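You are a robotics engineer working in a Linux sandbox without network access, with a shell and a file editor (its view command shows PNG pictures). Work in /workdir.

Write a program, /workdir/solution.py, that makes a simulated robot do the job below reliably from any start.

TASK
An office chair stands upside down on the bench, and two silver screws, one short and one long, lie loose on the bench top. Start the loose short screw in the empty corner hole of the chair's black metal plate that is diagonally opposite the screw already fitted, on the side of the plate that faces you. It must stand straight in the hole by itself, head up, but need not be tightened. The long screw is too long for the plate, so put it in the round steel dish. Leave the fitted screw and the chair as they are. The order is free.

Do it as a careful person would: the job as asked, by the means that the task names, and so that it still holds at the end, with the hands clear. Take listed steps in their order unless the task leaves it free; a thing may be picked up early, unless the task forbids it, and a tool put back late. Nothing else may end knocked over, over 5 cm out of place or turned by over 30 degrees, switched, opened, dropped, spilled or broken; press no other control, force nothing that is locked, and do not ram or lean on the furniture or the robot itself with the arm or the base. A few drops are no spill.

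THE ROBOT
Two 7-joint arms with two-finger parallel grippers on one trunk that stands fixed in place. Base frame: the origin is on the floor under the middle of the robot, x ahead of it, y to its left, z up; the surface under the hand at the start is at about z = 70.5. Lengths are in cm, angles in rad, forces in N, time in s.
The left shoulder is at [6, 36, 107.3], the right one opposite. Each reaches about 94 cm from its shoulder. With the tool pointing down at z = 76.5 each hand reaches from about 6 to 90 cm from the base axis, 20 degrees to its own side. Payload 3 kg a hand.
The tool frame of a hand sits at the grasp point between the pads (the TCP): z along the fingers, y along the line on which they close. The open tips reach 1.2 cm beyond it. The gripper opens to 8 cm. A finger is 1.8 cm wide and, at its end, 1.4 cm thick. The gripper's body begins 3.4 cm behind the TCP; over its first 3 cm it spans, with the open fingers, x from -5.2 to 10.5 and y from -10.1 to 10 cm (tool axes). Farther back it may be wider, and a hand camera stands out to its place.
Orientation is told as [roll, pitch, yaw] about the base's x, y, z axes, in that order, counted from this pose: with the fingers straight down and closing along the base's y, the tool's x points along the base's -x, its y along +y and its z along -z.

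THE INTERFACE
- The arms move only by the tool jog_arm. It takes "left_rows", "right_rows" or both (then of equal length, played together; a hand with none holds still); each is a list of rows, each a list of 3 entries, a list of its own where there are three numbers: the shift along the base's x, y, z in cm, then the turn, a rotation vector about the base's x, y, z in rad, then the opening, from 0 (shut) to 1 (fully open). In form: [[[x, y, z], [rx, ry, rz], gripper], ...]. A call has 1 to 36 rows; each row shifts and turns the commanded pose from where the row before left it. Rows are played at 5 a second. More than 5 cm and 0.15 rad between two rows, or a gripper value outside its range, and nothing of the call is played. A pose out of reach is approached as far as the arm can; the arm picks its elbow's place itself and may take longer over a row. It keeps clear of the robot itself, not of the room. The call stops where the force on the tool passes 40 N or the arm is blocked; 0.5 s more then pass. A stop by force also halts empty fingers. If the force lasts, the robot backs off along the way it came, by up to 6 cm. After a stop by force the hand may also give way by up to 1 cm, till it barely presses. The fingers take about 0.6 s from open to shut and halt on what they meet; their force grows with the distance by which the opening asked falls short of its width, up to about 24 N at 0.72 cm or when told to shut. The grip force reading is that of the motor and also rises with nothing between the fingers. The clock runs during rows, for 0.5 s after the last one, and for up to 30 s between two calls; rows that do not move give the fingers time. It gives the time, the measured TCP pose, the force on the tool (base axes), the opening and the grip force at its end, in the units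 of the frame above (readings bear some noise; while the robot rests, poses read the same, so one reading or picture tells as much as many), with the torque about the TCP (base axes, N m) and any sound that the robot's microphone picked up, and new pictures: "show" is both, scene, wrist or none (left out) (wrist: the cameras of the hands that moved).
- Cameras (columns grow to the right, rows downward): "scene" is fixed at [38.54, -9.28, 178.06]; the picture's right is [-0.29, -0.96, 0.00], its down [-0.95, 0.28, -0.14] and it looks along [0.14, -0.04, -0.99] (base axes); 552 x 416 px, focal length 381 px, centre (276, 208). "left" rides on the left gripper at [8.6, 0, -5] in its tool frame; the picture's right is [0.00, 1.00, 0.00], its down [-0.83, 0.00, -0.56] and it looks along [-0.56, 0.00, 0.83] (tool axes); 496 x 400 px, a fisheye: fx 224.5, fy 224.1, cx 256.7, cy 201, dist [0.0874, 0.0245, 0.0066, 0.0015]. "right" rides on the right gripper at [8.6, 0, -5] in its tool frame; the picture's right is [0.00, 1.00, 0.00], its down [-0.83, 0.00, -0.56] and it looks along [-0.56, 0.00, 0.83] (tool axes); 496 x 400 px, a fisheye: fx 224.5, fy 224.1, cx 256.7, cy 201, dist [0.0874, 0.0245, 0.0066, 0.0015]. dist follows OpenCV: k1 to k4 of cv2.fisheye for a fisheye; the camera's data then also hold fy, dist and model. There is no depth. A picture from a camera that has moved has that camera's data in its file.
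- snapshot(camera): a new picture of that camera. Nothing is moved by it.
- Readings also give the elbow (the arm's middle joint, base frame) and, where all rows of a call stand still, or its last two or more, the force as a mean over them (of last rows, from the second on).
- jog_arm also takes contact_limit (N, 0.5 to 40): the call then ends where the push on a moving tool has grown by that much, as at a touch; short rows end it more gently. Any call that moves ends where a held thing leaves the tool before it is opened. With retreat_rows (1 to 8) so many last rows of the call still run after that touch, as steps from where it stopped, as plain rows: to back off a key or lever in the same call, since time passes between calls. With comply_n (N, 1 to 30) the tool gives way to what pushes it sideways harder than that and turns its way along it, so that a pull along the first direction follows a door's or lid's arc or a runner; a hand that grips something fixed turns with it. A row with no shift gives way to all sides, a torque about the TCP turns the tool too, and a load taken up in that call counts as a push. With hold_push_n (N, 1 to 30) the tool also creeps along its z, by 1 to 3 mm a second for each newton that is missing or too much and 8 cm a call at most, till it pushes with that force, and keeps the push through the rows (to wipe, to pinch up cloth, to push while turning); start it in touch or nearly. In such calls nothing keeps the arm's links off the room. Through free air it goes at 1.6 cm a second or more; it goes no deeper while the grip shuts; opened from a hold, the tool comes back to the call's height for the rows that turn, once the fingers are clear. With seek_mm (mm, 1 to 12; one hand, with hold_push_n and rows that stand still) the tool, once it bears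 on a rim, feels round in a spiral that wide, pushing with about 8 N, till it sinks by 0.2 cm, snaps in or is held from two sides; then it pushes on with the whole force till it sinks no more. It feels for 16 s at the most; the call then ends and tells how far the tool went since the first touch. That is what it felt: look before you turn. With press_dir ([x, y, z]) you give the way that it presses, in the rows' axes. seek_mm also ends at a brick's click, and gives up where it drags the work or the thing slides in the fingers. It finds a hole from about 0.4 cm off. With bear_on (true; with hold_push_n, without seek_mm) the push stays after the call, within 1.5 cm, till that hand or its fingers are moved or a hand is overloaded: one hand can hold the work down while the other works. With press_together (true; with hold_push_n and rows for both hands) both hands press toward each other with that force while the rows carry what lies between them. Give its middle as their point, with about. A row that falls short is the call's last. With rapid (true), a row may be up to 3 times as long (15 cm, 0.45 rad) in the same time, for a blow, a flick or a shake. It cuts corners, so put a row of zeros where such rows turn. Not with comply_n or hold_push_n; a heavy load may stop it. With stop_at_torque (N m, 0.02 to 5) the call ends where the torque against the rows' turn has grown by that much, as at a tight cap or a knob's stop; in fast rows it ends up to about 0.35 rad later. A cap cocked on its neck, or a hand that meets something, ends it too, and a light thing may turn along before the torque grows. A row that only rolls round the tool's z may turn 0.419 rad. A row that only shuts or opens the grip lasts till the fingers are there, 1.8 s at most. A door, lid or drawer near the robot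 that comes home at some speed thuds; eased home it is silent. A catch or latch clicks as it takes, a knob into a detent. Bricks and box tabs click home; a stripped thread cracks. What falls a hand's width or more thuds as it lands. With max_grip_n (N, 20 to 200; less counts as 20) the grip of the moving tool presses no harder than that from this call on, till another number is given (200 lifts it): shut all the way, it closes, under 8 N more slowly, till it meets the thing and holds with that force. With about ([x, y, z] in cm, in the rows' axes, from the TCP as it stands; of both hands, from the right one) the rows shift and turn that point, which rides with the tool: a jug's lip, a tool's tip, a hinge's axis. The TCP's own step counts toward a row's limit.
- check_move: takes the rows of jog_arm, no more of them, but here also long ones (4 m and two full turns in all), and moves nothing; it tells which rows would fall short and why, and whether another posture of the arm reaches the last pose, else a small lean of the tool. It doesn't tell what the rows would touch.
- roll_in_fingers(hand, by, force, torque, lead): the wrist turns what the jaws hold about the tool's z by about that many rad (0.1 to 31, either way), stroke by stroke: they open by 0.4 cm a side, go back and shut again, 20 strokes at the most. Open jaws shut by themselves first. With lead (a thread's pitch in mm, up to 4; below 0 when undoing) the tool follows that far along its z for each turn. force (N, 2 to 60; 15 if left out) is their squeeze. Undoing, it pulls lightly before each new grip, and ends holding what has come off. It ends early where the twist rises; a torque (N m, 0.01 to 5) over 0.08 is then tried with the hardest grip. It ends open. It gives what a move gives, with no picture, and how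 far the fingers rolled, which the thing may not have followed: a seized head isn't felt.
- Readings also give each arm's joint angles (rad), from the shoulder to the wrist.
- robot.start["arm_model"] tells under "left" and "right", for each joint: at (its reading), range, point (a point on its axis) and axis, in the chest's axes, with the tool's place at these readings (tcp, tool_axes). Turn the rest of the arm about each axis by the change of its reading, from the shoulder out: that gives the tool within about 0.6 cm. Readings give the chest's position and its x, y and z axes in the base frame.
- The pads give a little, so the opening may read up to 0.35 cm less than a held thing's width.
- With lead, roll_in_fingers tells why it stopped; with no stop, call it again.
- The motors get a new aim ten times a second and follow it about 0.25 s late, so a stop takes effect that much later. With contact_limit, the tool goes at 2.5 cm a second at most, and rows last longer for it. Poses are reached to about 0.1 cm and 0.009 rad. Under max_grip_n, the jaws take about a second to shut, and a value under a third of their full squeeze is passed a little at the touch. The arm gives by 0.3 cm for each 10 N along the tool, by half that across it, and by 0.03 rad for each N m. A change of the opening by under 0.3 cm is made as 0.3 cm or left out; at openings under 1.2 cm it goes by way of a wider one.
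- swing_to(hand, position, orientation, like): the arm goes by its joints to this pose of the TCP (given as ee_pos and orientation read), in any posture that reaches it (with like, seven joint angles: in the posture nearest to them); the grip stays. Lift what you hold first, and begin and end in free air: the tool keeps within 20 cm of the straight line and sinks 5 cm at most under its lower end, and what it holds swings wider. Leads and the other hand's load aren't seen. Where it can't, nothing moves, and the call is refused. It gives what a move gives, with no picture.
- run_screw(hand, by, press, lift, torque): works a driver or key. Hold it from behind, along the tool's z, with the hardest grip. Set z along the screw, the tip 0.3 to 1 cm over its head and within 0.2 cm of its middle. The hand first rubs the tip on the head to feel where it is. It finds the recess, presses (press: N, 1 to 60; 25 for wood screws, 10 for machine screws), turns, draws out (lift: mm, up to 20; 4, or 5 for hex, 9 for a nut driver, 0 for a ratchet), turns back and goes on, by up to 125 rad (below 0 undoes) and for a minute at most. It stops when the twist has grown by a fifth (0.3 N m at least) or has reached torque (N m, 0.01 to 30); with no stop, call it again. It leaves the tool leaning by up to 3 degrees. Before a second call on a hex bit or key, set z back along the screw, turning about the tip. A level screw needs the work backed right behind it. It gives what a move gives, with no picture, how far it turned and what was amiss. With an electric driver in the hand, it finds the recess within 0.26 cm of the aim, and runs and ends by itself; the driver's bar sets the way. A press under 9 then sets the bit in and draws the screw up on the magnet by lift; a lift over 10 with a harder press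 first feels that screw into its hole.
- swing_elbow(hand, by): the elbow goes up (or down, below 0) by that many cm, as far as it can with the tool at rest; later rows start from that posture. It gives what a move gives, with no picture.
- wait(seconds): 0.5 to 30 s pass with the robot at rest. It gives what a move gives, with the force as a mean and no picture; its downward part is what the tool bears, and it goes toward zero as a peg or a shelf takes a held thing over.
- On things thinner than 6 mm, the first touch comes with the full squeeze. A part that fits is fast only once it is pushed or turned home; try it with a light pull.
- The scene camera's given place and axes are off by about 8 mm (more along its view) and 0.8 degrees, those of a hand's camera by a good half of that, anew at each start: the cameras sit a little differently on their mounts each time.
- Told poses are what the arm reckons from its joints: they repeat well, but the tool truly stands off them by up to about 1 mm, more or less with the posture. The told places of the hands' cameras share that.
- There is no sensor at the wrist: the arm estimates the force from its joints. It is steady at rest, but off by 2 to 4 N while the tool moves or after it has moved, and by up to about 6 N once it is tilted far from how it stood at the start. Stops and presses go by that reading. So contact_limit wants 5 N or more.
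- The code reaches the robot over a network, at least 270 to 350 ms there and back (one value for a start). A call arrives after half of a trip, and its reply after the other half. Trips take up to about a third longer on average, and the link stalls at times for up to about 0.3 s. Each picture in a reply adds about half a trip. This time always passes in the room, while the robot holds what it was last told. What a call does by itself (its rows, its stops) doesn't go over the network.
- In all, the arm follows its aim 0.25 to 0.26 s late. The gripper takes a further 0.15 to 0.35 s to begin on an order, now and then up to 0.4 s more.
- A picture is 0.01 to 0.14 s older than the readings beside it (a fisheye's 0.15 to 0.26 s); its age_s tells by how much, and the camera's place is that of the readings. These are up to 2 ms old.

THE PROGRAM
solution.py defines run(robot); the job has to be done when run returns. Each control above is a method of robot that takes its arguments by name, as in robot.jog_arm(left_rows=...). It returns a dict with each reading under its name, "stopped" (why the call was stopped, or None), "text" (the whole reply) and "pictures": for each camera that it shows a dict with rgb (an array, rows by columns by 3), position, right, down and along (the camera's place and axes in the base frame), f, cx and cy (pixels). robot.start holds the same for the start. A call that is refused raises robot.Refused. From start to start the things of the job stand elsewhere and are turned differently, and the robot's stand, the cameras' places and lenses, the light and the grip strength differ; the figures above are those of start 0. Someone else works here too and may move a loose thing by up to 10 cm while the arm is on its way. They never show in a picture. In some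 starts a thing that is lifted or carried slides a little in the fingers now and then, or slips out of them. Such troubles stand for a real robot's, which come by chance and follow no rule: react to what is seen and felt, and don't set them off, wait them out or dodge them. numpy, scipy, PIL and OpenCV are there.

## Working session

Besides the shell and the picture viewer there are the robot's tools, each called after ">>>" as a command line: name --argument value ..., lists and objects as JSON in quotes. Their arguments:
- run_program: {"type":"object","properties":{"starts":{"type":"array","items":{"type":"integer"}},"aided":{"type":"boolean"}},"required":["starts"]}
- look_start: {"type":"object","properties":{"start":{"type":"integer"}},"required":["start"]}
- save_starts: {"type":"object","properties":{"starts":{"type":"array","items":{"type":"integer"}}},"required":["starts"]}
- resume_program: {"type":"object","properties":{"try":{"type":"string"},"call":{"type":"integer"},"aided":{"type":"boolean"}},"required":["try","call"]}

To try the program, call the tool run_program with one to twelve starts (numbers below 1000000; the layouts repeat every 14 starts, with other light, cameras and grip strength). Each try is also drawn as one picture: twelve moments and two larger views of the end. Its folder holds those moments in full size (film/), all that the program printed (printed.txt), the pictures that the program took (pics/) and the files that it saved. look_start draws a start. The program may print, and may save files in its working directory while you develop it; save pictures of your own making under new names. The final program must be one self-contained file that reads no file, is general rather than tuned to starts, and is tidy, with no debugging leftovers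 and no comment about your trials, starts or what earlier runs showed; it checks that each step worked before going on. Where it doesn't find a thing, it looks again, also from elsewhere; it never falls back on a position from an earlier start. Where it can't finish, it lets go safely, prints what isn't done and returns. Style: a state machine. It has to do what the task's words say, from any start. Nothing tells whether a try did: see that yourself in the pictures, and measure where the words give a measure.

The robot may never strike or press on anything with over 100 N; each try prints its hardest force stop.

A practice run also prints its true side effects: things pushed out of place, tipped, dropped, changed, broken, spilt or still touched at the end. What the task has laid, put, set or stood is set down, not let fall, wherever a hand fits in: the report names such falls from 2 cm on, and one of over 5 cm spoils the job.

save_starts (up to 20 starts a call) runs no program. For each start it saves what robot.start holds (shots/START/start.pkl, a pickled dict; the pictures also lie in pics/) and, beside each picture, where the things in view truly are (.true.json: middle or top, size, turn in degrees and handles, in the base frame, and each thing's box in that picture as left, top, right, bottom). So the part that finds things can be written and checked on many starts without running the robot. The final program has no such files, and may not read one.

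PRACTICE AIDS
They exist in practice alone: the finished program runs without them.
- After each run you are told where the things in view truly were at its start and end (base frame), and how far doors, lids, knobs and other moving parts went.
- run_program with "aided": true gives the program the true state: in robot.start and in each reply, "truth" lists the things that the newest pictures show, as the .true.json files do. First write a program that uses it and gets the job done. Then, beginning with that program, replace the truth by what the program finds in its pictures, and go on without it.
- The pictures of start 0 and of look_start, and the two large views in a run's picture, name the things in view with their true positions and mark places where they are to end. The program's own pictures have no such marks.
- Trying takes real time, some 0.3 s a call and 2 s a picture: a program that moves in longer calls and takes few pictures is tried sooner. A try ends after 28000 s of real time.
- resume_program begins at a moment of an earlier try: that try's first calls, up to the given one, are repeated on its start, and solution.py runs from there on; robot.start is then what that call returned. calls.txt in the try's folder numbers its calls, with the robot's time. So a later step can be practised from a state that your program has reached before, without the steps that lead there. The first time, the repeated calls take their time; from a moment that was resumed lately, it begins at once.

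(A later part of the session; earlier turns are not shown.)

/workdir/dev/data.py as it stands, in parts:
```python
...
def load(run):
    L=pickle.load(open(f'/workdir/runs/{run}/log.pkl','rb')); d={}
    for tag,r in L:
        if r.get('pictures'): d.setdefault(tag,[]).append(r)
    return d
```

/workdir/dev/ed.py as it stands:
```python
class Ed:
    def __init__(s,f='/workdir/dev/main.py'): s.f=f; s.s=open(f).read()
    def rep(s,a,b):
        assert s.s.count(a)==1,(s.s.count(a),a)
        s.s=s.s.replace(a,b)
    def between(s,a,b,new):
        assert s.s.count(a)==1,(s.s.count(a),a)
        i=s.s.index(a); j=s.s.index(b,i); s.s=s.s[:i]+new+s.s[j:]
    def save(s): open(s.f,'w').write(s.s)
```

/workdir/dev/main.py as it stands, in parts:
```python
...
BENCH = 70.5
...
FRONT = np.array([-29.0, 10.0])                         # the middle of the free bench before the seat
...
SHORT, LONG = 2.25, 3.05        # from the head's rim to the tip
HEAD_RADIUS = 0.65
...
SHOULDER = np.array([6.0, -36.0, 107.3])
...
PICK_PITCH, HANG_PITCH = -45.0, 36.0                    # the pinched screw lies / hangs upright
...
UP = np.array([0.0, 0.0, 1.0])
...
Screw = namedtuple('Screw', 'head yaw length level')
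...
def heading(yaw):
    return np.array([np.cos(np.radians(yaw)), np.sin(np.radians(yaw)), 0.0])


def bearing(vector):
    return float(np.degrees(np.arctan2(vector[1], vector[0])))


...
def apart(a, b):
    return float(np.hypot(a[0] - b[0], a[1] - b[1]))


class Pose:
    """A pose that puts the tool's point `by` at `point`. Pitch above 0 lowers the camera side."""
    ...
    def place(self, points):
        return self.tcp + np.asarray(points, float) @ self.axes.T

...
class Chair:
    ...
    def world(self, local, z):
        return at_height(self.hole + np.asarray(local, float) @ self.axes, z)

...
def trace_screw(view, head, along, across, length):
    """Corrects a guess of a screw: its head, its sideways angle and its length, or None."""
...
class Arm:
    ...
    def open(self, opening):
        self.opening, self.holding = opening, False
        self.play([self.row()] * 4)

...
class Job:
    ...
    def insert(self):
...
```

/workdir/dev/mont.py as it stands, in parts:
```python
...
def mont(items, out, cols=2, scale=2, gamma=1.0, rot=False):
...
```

```bash
cd /workdir; cp dev/main.py dev/main_044.py; cat > /tmp/e.py <<'E'
import sys; sys.path.insert(0,'/workdir/dev')
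from ed import Ed
e=Ed()
e.rep("""        forward = Pose([0, 0, 0], 0, HANG_PITCH).axes[0]
        inward = 1 if yaw < bearing(head - SHOULDER) else -1
        for extra in np.arange(0, 11, 0.25):
            pose = Pose(head, yaw, HANG_PITCH, inward * extra - self.skew, by=self.head + self.axis.slip * forward)
""","""        held = self.head + self.axis.slip * Pose([0, 0, 0], 0, HANG_PITCH).axes[0]
        inward = 1 if yaw < bearing(head - SHOULDER) else -1
        for extra in np.arange(0, 11, 0.25):
            pose = Pose(head, yaw, HANG_PITCH, inward * extra - self.skew, by=held)
""")
e.rep("""        yaw, roll, pitch = Rotation.from_euler('xyz', reply['right_orientation']).as_euler('ZXY', degrees=True)
""","""        turn = Rotation.from_euler('xyz', reply['right_orientation'])
        yaw, roll, pitch = turn.as_euler('ZXY', degrees=True)
""")
e.rep("""            screws = [Screw(place + HEAD_RADIUS * UP - 2 * heading(yaw), yaw, SHORT, BENCH) for yaw in yaws]
            return all(apart(place, thing) > 7 for thing in self.litter) and all(map(self.pinch_pose, screws))
""","""            screws = [Screw(place + HEAD_RADIUS * UP - 2 * heading(yaw), yaw, SHORT, BENCH)
                      for yaw in yaws]
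            free = all(apart(place, thing) > 7 for thing in self.litter)
            return free and all(map(self.pinch_pose, screws))
""")
e.rep("""        places = [self.chair.world(FRONT + [x, y], BENCH) for y in (0, 7, -7, 14, -14, 21) for x in (0, 5)]
""","""        places = [self.chair.world(FRONT + [x, y], BENCH)
                  for y in (0, 7, -7, 14, -14, 21) for x in (0, 5)]
""")
e.rep('''        """Leans the screw along the hand's heading till the hole's wall stops it; gives the head's place."""
''','''        """Leans the screw along the hand's heading and gives the head's place where a wall stops it."""
''')
e.rep("""        self.carry = None           # the hand's turn from the held screw, and its pitch when that lay level
""","""        self.carry = None           # the hand's turn from the held screw, and its pitch at the pick
""")
e.rep("""            found = trace_screw(view, head, heading(yaw) - UP * 0.35 / length, heading(yaw + 90), length)
""" if False else """        found = trace_screw(view, head, heading(yaw) - UP * 0.35 / length, heading(yaw + 90), length)
""","""        sloping = heading(yaw) - UP * 0.35 / length
        found = trace_screw(view, head, sloping, heading(yaw + 90), length)
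""")
e.save()
E
python /tmp/e.py && python /tmp/lint.py && diff dev/main_044.py dev/main.py; cp dev/main.py solution.py; python -c "import solution"; rm -rf __pycache__
```

```text
[(106, 359), (106, 350), (104, 860), (104, 842), (104, 568), (104, 567), (104, 413), (103, 1020), (103, 967), (103, 838), (103, 784), (103, 750)]
[]
435c435,436
<         found = trace_screw(view, head, heading(yaw) - UP * 0.35 / length, heading(yaw + 90), length)
---
>         sloping = heading(yaw) - UP * 0.35 / length
>         found = trace_screw(view, head, sloping, heading(yaw + 90), length)
462c463,464
<         yaw, roll, pitch = Rotation.from_euler('xyz', reply['right_orientation']).as_euler('ZXY', degrees=True)
---
>         turn = Rotation.from_euler('xyz', reply['right_orientation'])
>         yaw, roll, pitch = turn.as_euler('ZXY', degrees=True)
577c579
<         self.carry = None           # the hand's turn from the held screw, and its pitch when that lay level
---
>         self.carry = None           # the hand's turn from the held screw, and its pitch at the pick
768,769c770,773
<             screws = [Screw(place + HEAD_RADIUS * UP - 2 * heading(yaw), yaw, SHORT, BENCH) for yaw in yaws]
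<             return all(apart(place, thing) > 7 for thing in self.litter) and all(map(self.pinch_pose, screws))
---
>             screws = [Screw(place + HEAD_RADIUS * UP - 2 * heading(yaw), yaw, SHORT, BENCH)
>                       for yaw in yaws]
>             free = all(apart(place, thing) > 7 for thing in self.litter)
>             return free and all(map(self.pinch_pose, screws))
771c775,776
<         places = [self.chair.world(FRONT + [x, y], BENCH) for y in (0, 7, -7, 14, -14, 21) for x in (0, 5)]
---
>         places = [self.chair.world(FRONT + [x, y], BENCH)
>                   for y in (0, 7, -7, 14, -14, 21) for x in (0, 5)]
786c791
<         forward = Pose([0, 0, 0], 0, HANG_PITCH).axes[0]
---
>         held = self.head + self.axis.slip * Pose([0, 0, 0], 0, HANG_PITCH).axes[0]
789c794
<             pose = Pose(head, yaw, HANG_PITCH, inward * extra - self.skew, by=self.head + self.axis.slip * forward)
---
>             pose = Pose(head, yaw, HANG_PITCH, inward * extra - self.skew, by=held)
837c842
<         """Leans the screw along the hand's heading till the hole's wall stops it; gives the head's place."""
---
>         """Leans the screw along the hand's heading and gives the head's place where a wall stops it."""
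```

>>> run_program --starts '[1401,1402,1403,1404,1405,1406,1407]' --aided false

```text
start 1401: the program ran to its end; ended at 531 s after 319 calls; force stops 0; side effects: none; picture: runs/045_start1401/film.png
truly, at the start (base frame, cm): short screw middle [48.9, 3.6, 71.0], turned -90.0 degrees; near right plate hole top [80.5, 1.1, 78.0], turned -90.0 degrees; long screw middle [48.5, 17.6, 71.0], turned -90.0 degrees; screw dish middle [33.6, -27.8, 71.8], turned -72.0 degrees; castor middle [58.0, 8.6, 116.7], turned -90.0 degrees; castor socket middle [80.7, -16.7, 113.5], turned to 0.0 degrees (shut 0.0, open 360.0); stubby screwdriver middle [52.7, -35.9, 72.1], turned 87.0 degrees; gas lift middle [87.9, 12.5, 106.1], slid to -0.0 (shut -10.0, open 0.0); five-star base middle [87.9, 12.5, 112.1], turned to -0.0 degrees (shut 0.0, open 360.0); red screwdriver middle [83.8, 29.0, 80.0], turned -175.0 degrees; tilt housing middle [88.1, 11.8, 84.0], turned to -0.0 degrees (shut 0.0, open 12.0); tilt mechanism middle [87.8, 13.1, 80.3], turned -78.0 degrees; lint roller middle [63.5, -62.1, 73.1], turned -86.0 degrees; tension knob middle [89.5, 5.2, 85.2], turned to 360.0 degrees (shut 0.0, open 1440.0)
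truly, at the end (base frame, cm): short screw middle [80.4, 1.1, 79.1], turned 73.0 degrees; near right plate hole top [80.4, 1.1, 78.0], turned -90.0 degrees; long screw middle [33.7, -27.6, 71.4], turned -116.0 degrees; screw dish middle [33.6, -27.8, 71.8], turned -72.0 degrees; stubby screwdriver middle [52.7, -35.9, 72.1], turned 87.0 degrees; castor middle [58.0, 8.6, 116.6], turned -90.0 degrees
truly, parts that move: castor socket turns from 0 (shut) to 360 (open) degrees: 0 at the start, 0 to 0 on the way, -0 at the end; gas lift slides from -100 (shut) to 0 (open) mm: -0 at the start, -0.5 to -0 on the way, -0.5 at the end; five-star base turns from 0 (shut) to 360 (open) degrees: -0 at the start, -0 to -0 on the way, -0 at the end; tilt housing turns from 0 (shut) to 12 (open) degrees: -0 at the start, -0 to -0 on the way, -0 at the end; tension knob turns from 0 (shut) to 1440 (open) degrees: 360 at the start, 360 to 360 on the way, 360 at the end; height lever turns from 0 (shut) to 12 (open) degrees: -0 at the start, -0 to -0 on the way, -0 at the end

start 1402: the program ran to its end; ended at 864 s after 526 calls; force stops 0; side effects: none; picture: runs/045_start1402/film.png
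truly, at the start (base frame, cm): short screw middle [48.9, -6.4, 71.0], turned -90.0 degrees; near right plate hole top [80.4, -8.9, 78.0], turned -90.0 degrees; long screw middle [48.5, 7.6, 71.0], turned -90.0 degrees; screw dish middle [35.4, -20.5, 71.8], turned 140.0 degrees; castor middle [58.0, -1.4, 116.7], turned -90.0 degrees; castor middle [76.7, 28.5, 116.7], turned -90.0 degrees; stubby screwdriver middle [52.7, -45.9, 72.1], turned 87.0 degrees; castor socket middle [80.7, -26.7, 113.5], turned to 0.0 degrees (shut 0.0, open 360.0); gas lift middle [87.9, 2.5, 106.1], slid to -0.0 (shut -10.0, open 0.0); five-star base middle [87.9, 2.5, 112.1], turned to -0.0 degrees (shut 0.0, open 360.0)
truly, at the end (base frame, cm): short screw middle [80.5, -8.9, 79.2], turned 101.0 degrees; near right plate hole top [80.5, -8.9, 78.0], turned -90.0 degrees; long screw middle [35.6, -20.7, 71.4], turned -105.0 degrees; screw dish middle [35.4, -20.5, 71.8], turned 140.0 degrees; stubby screwdriver middle [52.7, -45.9, 72.1], turned 87.0 degrees; castor middle [58.0, -1.4, 116.6], turned -90.0 degrees
truly, parts that move: castor socket turns from 0 (shut) to 360 (open) degrees: 0 at the start, 0 to 0 on the way, -0 at the end; gas lift slides from -100 (shut) to 0 (open) mm: -0 at the start, -1.1 to -0 on the way, -1.1 at the end; five-star base turns from 0 (shut) to 360 (open) degrees: -0 at the start, -0 to -0 on the way, 0 at the end; tilt housing turns from 0 (shut) to 12 (open) degrees: -0 at the start, -0 to -0 on the way, -0 at the end; tension knob turns from 0 (shut) to 1440 (open) degrees: 360 at the start, 360 to 360 on the way, 360 at the end; height lever turns from 0 (shut) to 12 (open) degrees: -0 at the start, -0 to -0 on the way, -0 at the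 end
start_thread: the thread did not catch

start 1403: the program ran to its end; ended at 1133 s after 722 calls; force stops 0; side effects: none; picture: runs/045_start1403/film.png
truly, at the start (base frame, cm): short screw middle [53.9, 3.6, 71.0], turned -90.0 degrees; near right plate hole top [85.5, 1.1, 78.0], turned -90.0 degrees; long screw middle [53.5, 17.6, 71.0], turned -90.0 degrees; screw dish middle [42.0, -29.6, 71.8], turned -150.0 degrees; castor middle [63.0, 8.6, 116.7], turned -90.0 degrees; castor socket middle [85.7, -16.7, 113.5], turned to 0.0 degrees (shut 0.0, open 360.0); stubby screwdriver middle [57.7, -35.9, 72.1], turned 87.0 degrees; five-star base middle [92.9, 12.5, 112.1], turned to -0.0 degrees (shut 0.0, open 360.0); gas lift middle [92.9, 12.5, 106.1], slid to -0.0 (shut -10.0, open 0.0)
truly, at the end (base frame, cm): short screw middle [85.4, 1.1, 79.2], turned 157.0 degrees; near right plate hole top [85.4, 1.1, 78.0], turned -90.0 degrees; long screw middle [42.1, -29.8, 71.4], turned -122.0 degrees; screw dish middle [42.0, -29.6, 71.8], turned -150.0 degrees; stubby screwdriver middle [57.7, -35.9, 72.1], turned 87.0 degrees
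truly, parts that move: castor socket turns from 0 (shut) to 360 (open) degrees: 0 at the start, 0 to 0 on the way, -0 at the end; five-star base turns from 0 (shut) to 360 (open) degrees: -0 at the start, -0 to -0 on the way, 0 at the end; gas lift slides from -100 (shut) to 0 (open) mm: -0 at the start, -1.5 to -0 on the way, -1.5 at the end; tension knob turns from 0 (shut) to 1440 (open) degrees: 360 at the start, 360 to 360 on the way, 360 at the end; tilt housing turns from 0 (shut) to 12 (open) degrees: -0 at the start, -0 to -0 on the way, -0 at the end; height lever turns from 0 (shut) to 12 (open) degrees: -0 at the start, -0 to -0 on the way, -0 at the end
start_thread: the thread did not catch
start_thread: the thread did not catch

start 1404: the program ran to its end; ended at 585 s after 345 calls; force stops 0; side effects: none; picture: runs/045_start1404/film.png
truly, at the start (base frame, cm): short screw middle [53.9, -6.4, 71.0], turned -90.0 degrees; near right plate hole top [85.5, -8.9, 78.0], turned -90.0 degrees; long screw middle [53.5, 7.6, 71.0], turned -90.0 degrees; screw dish middle [38.8, -27.3, 71.8], turned 58.0 degrees; castor middle [63.0, -1.4, 116.7], turned -90.0 degrees; gas lift middle [92.9, 2.5, 106.1], slid to -0.0 (shut -10.0, open 0.0); five-star base middle [92.9, 2.5, 112.1], turned to -0.0 degrees (shut 0.0, open 360.0); stubby screwdriver middle [57.8, -45.9, 72.1], turned 87.0 degrees; tilt housing middle [93.1, 1.8, 84.0], turned to -0.0 degrees (shut 0.0, open 12.0); tilt mechanism middle [92.8, 3.1, 80.3], turned -78.0 degrees; red screwdriver middle [88.8, 19.0, 80.0], turned -175.0 degrees; tension knob middle [94.5, -4.8, 85.2], turned to 360.0 degrees (shut 0.0, open 1440.0); chair seat middle [94.4, 4.2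, 74.5], turned -90.0 degrees
truly, at the end (base frame, cm): short screw middle [85.4, -8.9, 79.2], turned 106.0 degrees; near right plate hole top [85.4, -8.9, 78.0], turned -90.0 degrees; long screw middle [38.8, -27.1, 71.4], turned -117.0 degrees; screw dish middle [38.8, -27.3, 71.8], turned 58.0 degrees; stubby screwdriver middle [57.8, -45.9, 72.1], turned 87.0 degrees; castor middle [63.0, -1.4, 116.6], turned -90.0 degrees
truly, parts that move: gas lift slides from -100 (shut) to 0 (open) mm: -0 at the start, -0.6 to -0 on the way, -0.6 at the end; five-star base turns from 0 (shut) to 360 (open) degrees: -0 at the start, -0 to -0 on the way, -0 at the end; tilt housing turns from 0 (shut) to 12 (open) degrees: -0 at the start, -0 to -0 on the way, -0 at the end; tension knob turns from 0 (shut) to 1440 (open) degrees: 360 at the start, 360 to 360 on the way, 360 at the end; height lever turns from 0 (shut) to 12 (open) degrees: -0 at the start, -0 to -0 on the way, -0 at the end

start 1405: the program ran to its end; ended at 528 s after 311 calls; force stops 0; side effects: none; picture: runs/045_start1405/film.png
truly, at the start (base frame, cm): short screw middle [48.9, 8.6, 71.0], turned -90.0 degrees; near right plate hole top [80.5, 6.1, 78.0], turned -90.0 degrees; long screw middle [48.5, 22.6, 71.0], turned -90.0 degrees; screw dish middle [38.8, -26.8, 71.8], turned 44.0 degrees; castor middle [58.0, 13.6, 116.7], turned -90.0 degrees; gas lift middle [87.9, 17.5, 106.1], slid to -0.0 (shut -10.0, open 0.0); five-star base middle [87.9, 17.5, 112.1], turned to -0.0 degrees (shut 0.0, open 360.0); stubby screwdriver middle [52.8, -30.9, 72.1], turned 87.0 degrees; tilt housing middle [88.1, 16.8, 84.0], turned to -0.0 degrees (shut 0.0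, open 12.0); red screwdriver middle [83.8, 34.0, 80.0], turned -175.0 degrees; tension knob middle [89.5, 10.2, 85.2], turned to 360.0 degrees (shut 0.0, open 1440.0); tilt mechanism middle [87.8, 18.1, 80.3], turned -78.0 degrees; height lever middle [96.9, 22.0, 84.5], turned to -0.0 degrees (shut 0.0, open 12.0); chair seat middle [89.4, 19.2, 74.5], turned -90.0 degrees
truly, at the end (base frame, cm): short screw middle [80.4, 6.1, 79.2], turned 99.0 degrees; near right plate hole top [80.4, 6.1, 78.0], turned -90.0 degrees; long screw middle [39.0, -26.7, 71.4], turned -117.0 degrees; screw dish middle [38.8, -26.8, 71.8], turned 44.0 degrees; stubby screwdriver middle [52.8, -30.9, 72.1], turned 87.0 degrees
truly, parts that move: gas lift slides from -100 (shut) to 0 (open) mm: -0 at the start, -0.5 to -0 on the way, -0.5 at the end; five-star base turns from 0 (shut) to 360 (open) degrees: -0 at the start, -0 to -0 on the way, 0 at the end; tilt housing turns from 0 (shut) to 12 (open) degrees: -0 at the start, -0 to -0 on the way, -0 at the end; tension knob turns from 0 (shut) to 1440 (open) degrees: 360 at the start, 360 to 360 on the way, 360 at the end; height lever turns from 0 (shut) to 12 (open) degrees: -0 at the start, -0 to -0 on the way, -0 at the end; sticky roll turns from 0 (shut) to 360 (open) degrees: 0 at the start, 0 to 0 on the way, 0 at the end

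start 1406: the program ran to its end; ended at 1127 s after 676 calls; force stops 0; side effects: none; picture: runs/045_start1406/film.png
truly, at the start (base frame, cm): short screw middle [48.9, -1.4, 71.0], turned -90.0 degrees; near right plate hole top [80.4, -3.9, 78.0], turned -90.0 degrees; long screw middle [48.5, 12.6, 71.0], turned -90.0 degrees; screw dish middle [30.0, -10.2, 71.8], turned 164.0 degrees; castor middle [58.0, 3.6, 116.7], turned -90.0 degrees; castor socket middle [80.7, -21.7, 113.5], turned to 0.0 degrees (shut 0.0, open 360.0); gas lift middle [87.9, 7.5, 106.1], slid to -0.0 (shut -10.0, open 0.0); five-star base middle [87.9, 7.5, 112.1], turned to -0.0 degrees (shut 0.0, open 360.0); tilt housing middle [88.1, 6.8, 84.0], turned to -0.0 degrees (shut 0.0, open 12.0); red screwdriver middle [83.8, 24.0, 80.0], turned -175.0 degrees; tilt mechanism middle [87.8, 8.1, 80.3], turned -78.0 degrees; stubby screwdriver middle [52.7, -40.9, 72.1], turned 87.0 degrees; tension knob middle [89.5, 0.2, 85.2], turned to 360.0 degrees (shut 0.0, open 1440.0); chair seat middle [89.4, 9.2, 74.5], turned -90.0 degrees
truly, at the end (base frame, cm): short screw middle [80.5, -3.9, 79.1], turned 130.0 degrees; near right plate hole top [80.5, -3.9, 78.0], turned -90.0 degrees; long screw middle [30.1, -10.3, 71.4], turned -86.0 degrees; screw dish middle [30.0, -10.2, 71.8], turned 164.0 degrees; stubby screwdriver middle [52.7, -40.9, 72.1], turned 87.0 degrees; castor middle [58.0, 3.6, 116.6], turned -90.0 degrees
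truly, parts that move: castor socket turns from 0 (shut) to 360 (open) degrees: 0 at the start, 0 to 0 on the way, -0 at the end; gas lift slides from -100 (shut) to 0 (open) mm: -0 at the start, -0.9 to -0 on the way, -0.9 at the end; five-star base turns from 0 (shut) to 360 (open) degrees: -0 at the start, -0 to -0 on the way, -0 at the end; tilt housing turns from 0 (shut) to 12 (open) degrees: -0 at the start, -0 to -0 on the way, -0 at the end; tension knob turns from 0 (shut) to 1440 (open) degrees: 360 at the start, 360 to 360 on the way, 360 at the end; height lever turns from 0 (shut) to 12 (open) degrees: -0 at the start, -0 to -0 on the way, -0 at the end
start_thread: the screw is not in the hole

start 1407: the program ran to its end; ended at 1297 s after 814 calls; force stops 0; side effects: none; picture: runs/045_start1407/film.png
truly, at the start (base frame, cm): short screw middle [53.9, -6.4, 71.0], turned -90.0 degrees; near right plate hole top [85.4, -8.9, 78.0], turned -90.0 degrees; long screw middle [53.5, 7.6, 71.0], turned -90.0 degrees; screw dish middle [54.1, -21.7, 71.8], turned -105.0 degrees; castor middle [63.0, -1.4, 116.7], turned -90.0 degrees; gas lift middle [92.9, 2.5, 106.1], slid to -0.0 (shut -10.0, open 0.0); five-star base middle [92.9, 2.5, 112.1], turned to -0.0 degrees (shut 0.0, open 360.0); stubby screwdriver middle [57.7, -45.9, 72.1], turned 87.0 degrees; castor socket middle [85.7, -26.7, 113.5], turned to 0.0 degrees (shut 0.0, open 360.0); red screwdriver middle [88.8, 19.0, 80.0], turned -175.0 degrees; tilt housing middle [93.1, 1.8, 84.0], turned to -0.0 degrees (shut 0.0, open 12.0); tilt mechanism middle [92.8, 3.1, 80.3], turned -78.0 degrees; tension knob middle [94.5, -4.8, 85.2], turned to 360.0 degrees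 (shut 0.0, open 1440.0); chair seat middle [94.4, 4.2, 74.5], turned -90.0 degrees
truly, at the end (base frame, cm): short screw middle [85.5, -8.9, 79.2], turned 70.0 degrees; near right plate hole top [85.5, -8.9, 78.0], turned -90.0 degrees; long screw middle [54.4, -21.9, 71.4], turned 33.0 degrees; screw dish middle [54.1, -21.7, 71.8], turned -105.0 degrees; stubby screwdriver middle [57.7, -45.9, 72.1], turned 87.0 degrees; castor middle [63.0, -1.4, 116.5], turned -90.0 degrees
truly, parts that move: gas lift slides from -100 (shut) to 0 (open) mm: -0 at the start, -1.8 to -0 on the way, -1.8 at the end; five-star base turns from 0 (shut) to 360 (open) degrees: -0 at the start, -0 to -0 on the way, 0 at the end; castor socket turns from 0 (shut) to 360 (open) degrees: 0 at the start, 0 to 0 on the way, -0 at the end; tilt housing turns from 0 (shut) to 12 (open) degrees: -0 at the start, -0 to -0 on the way, -0 at the end; tension knob turns from 0 (shut) to 1440 (open) degrees: 360 at the start, 360 to 360 on the way, 360 at the end; height lever turns from 0 (shut) to 12 (open) degrees: -0 at the start, -0 to -0 on the way, -0 at the end
start_thread: the thread did not catch
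start_thread: the thread did not catch
```

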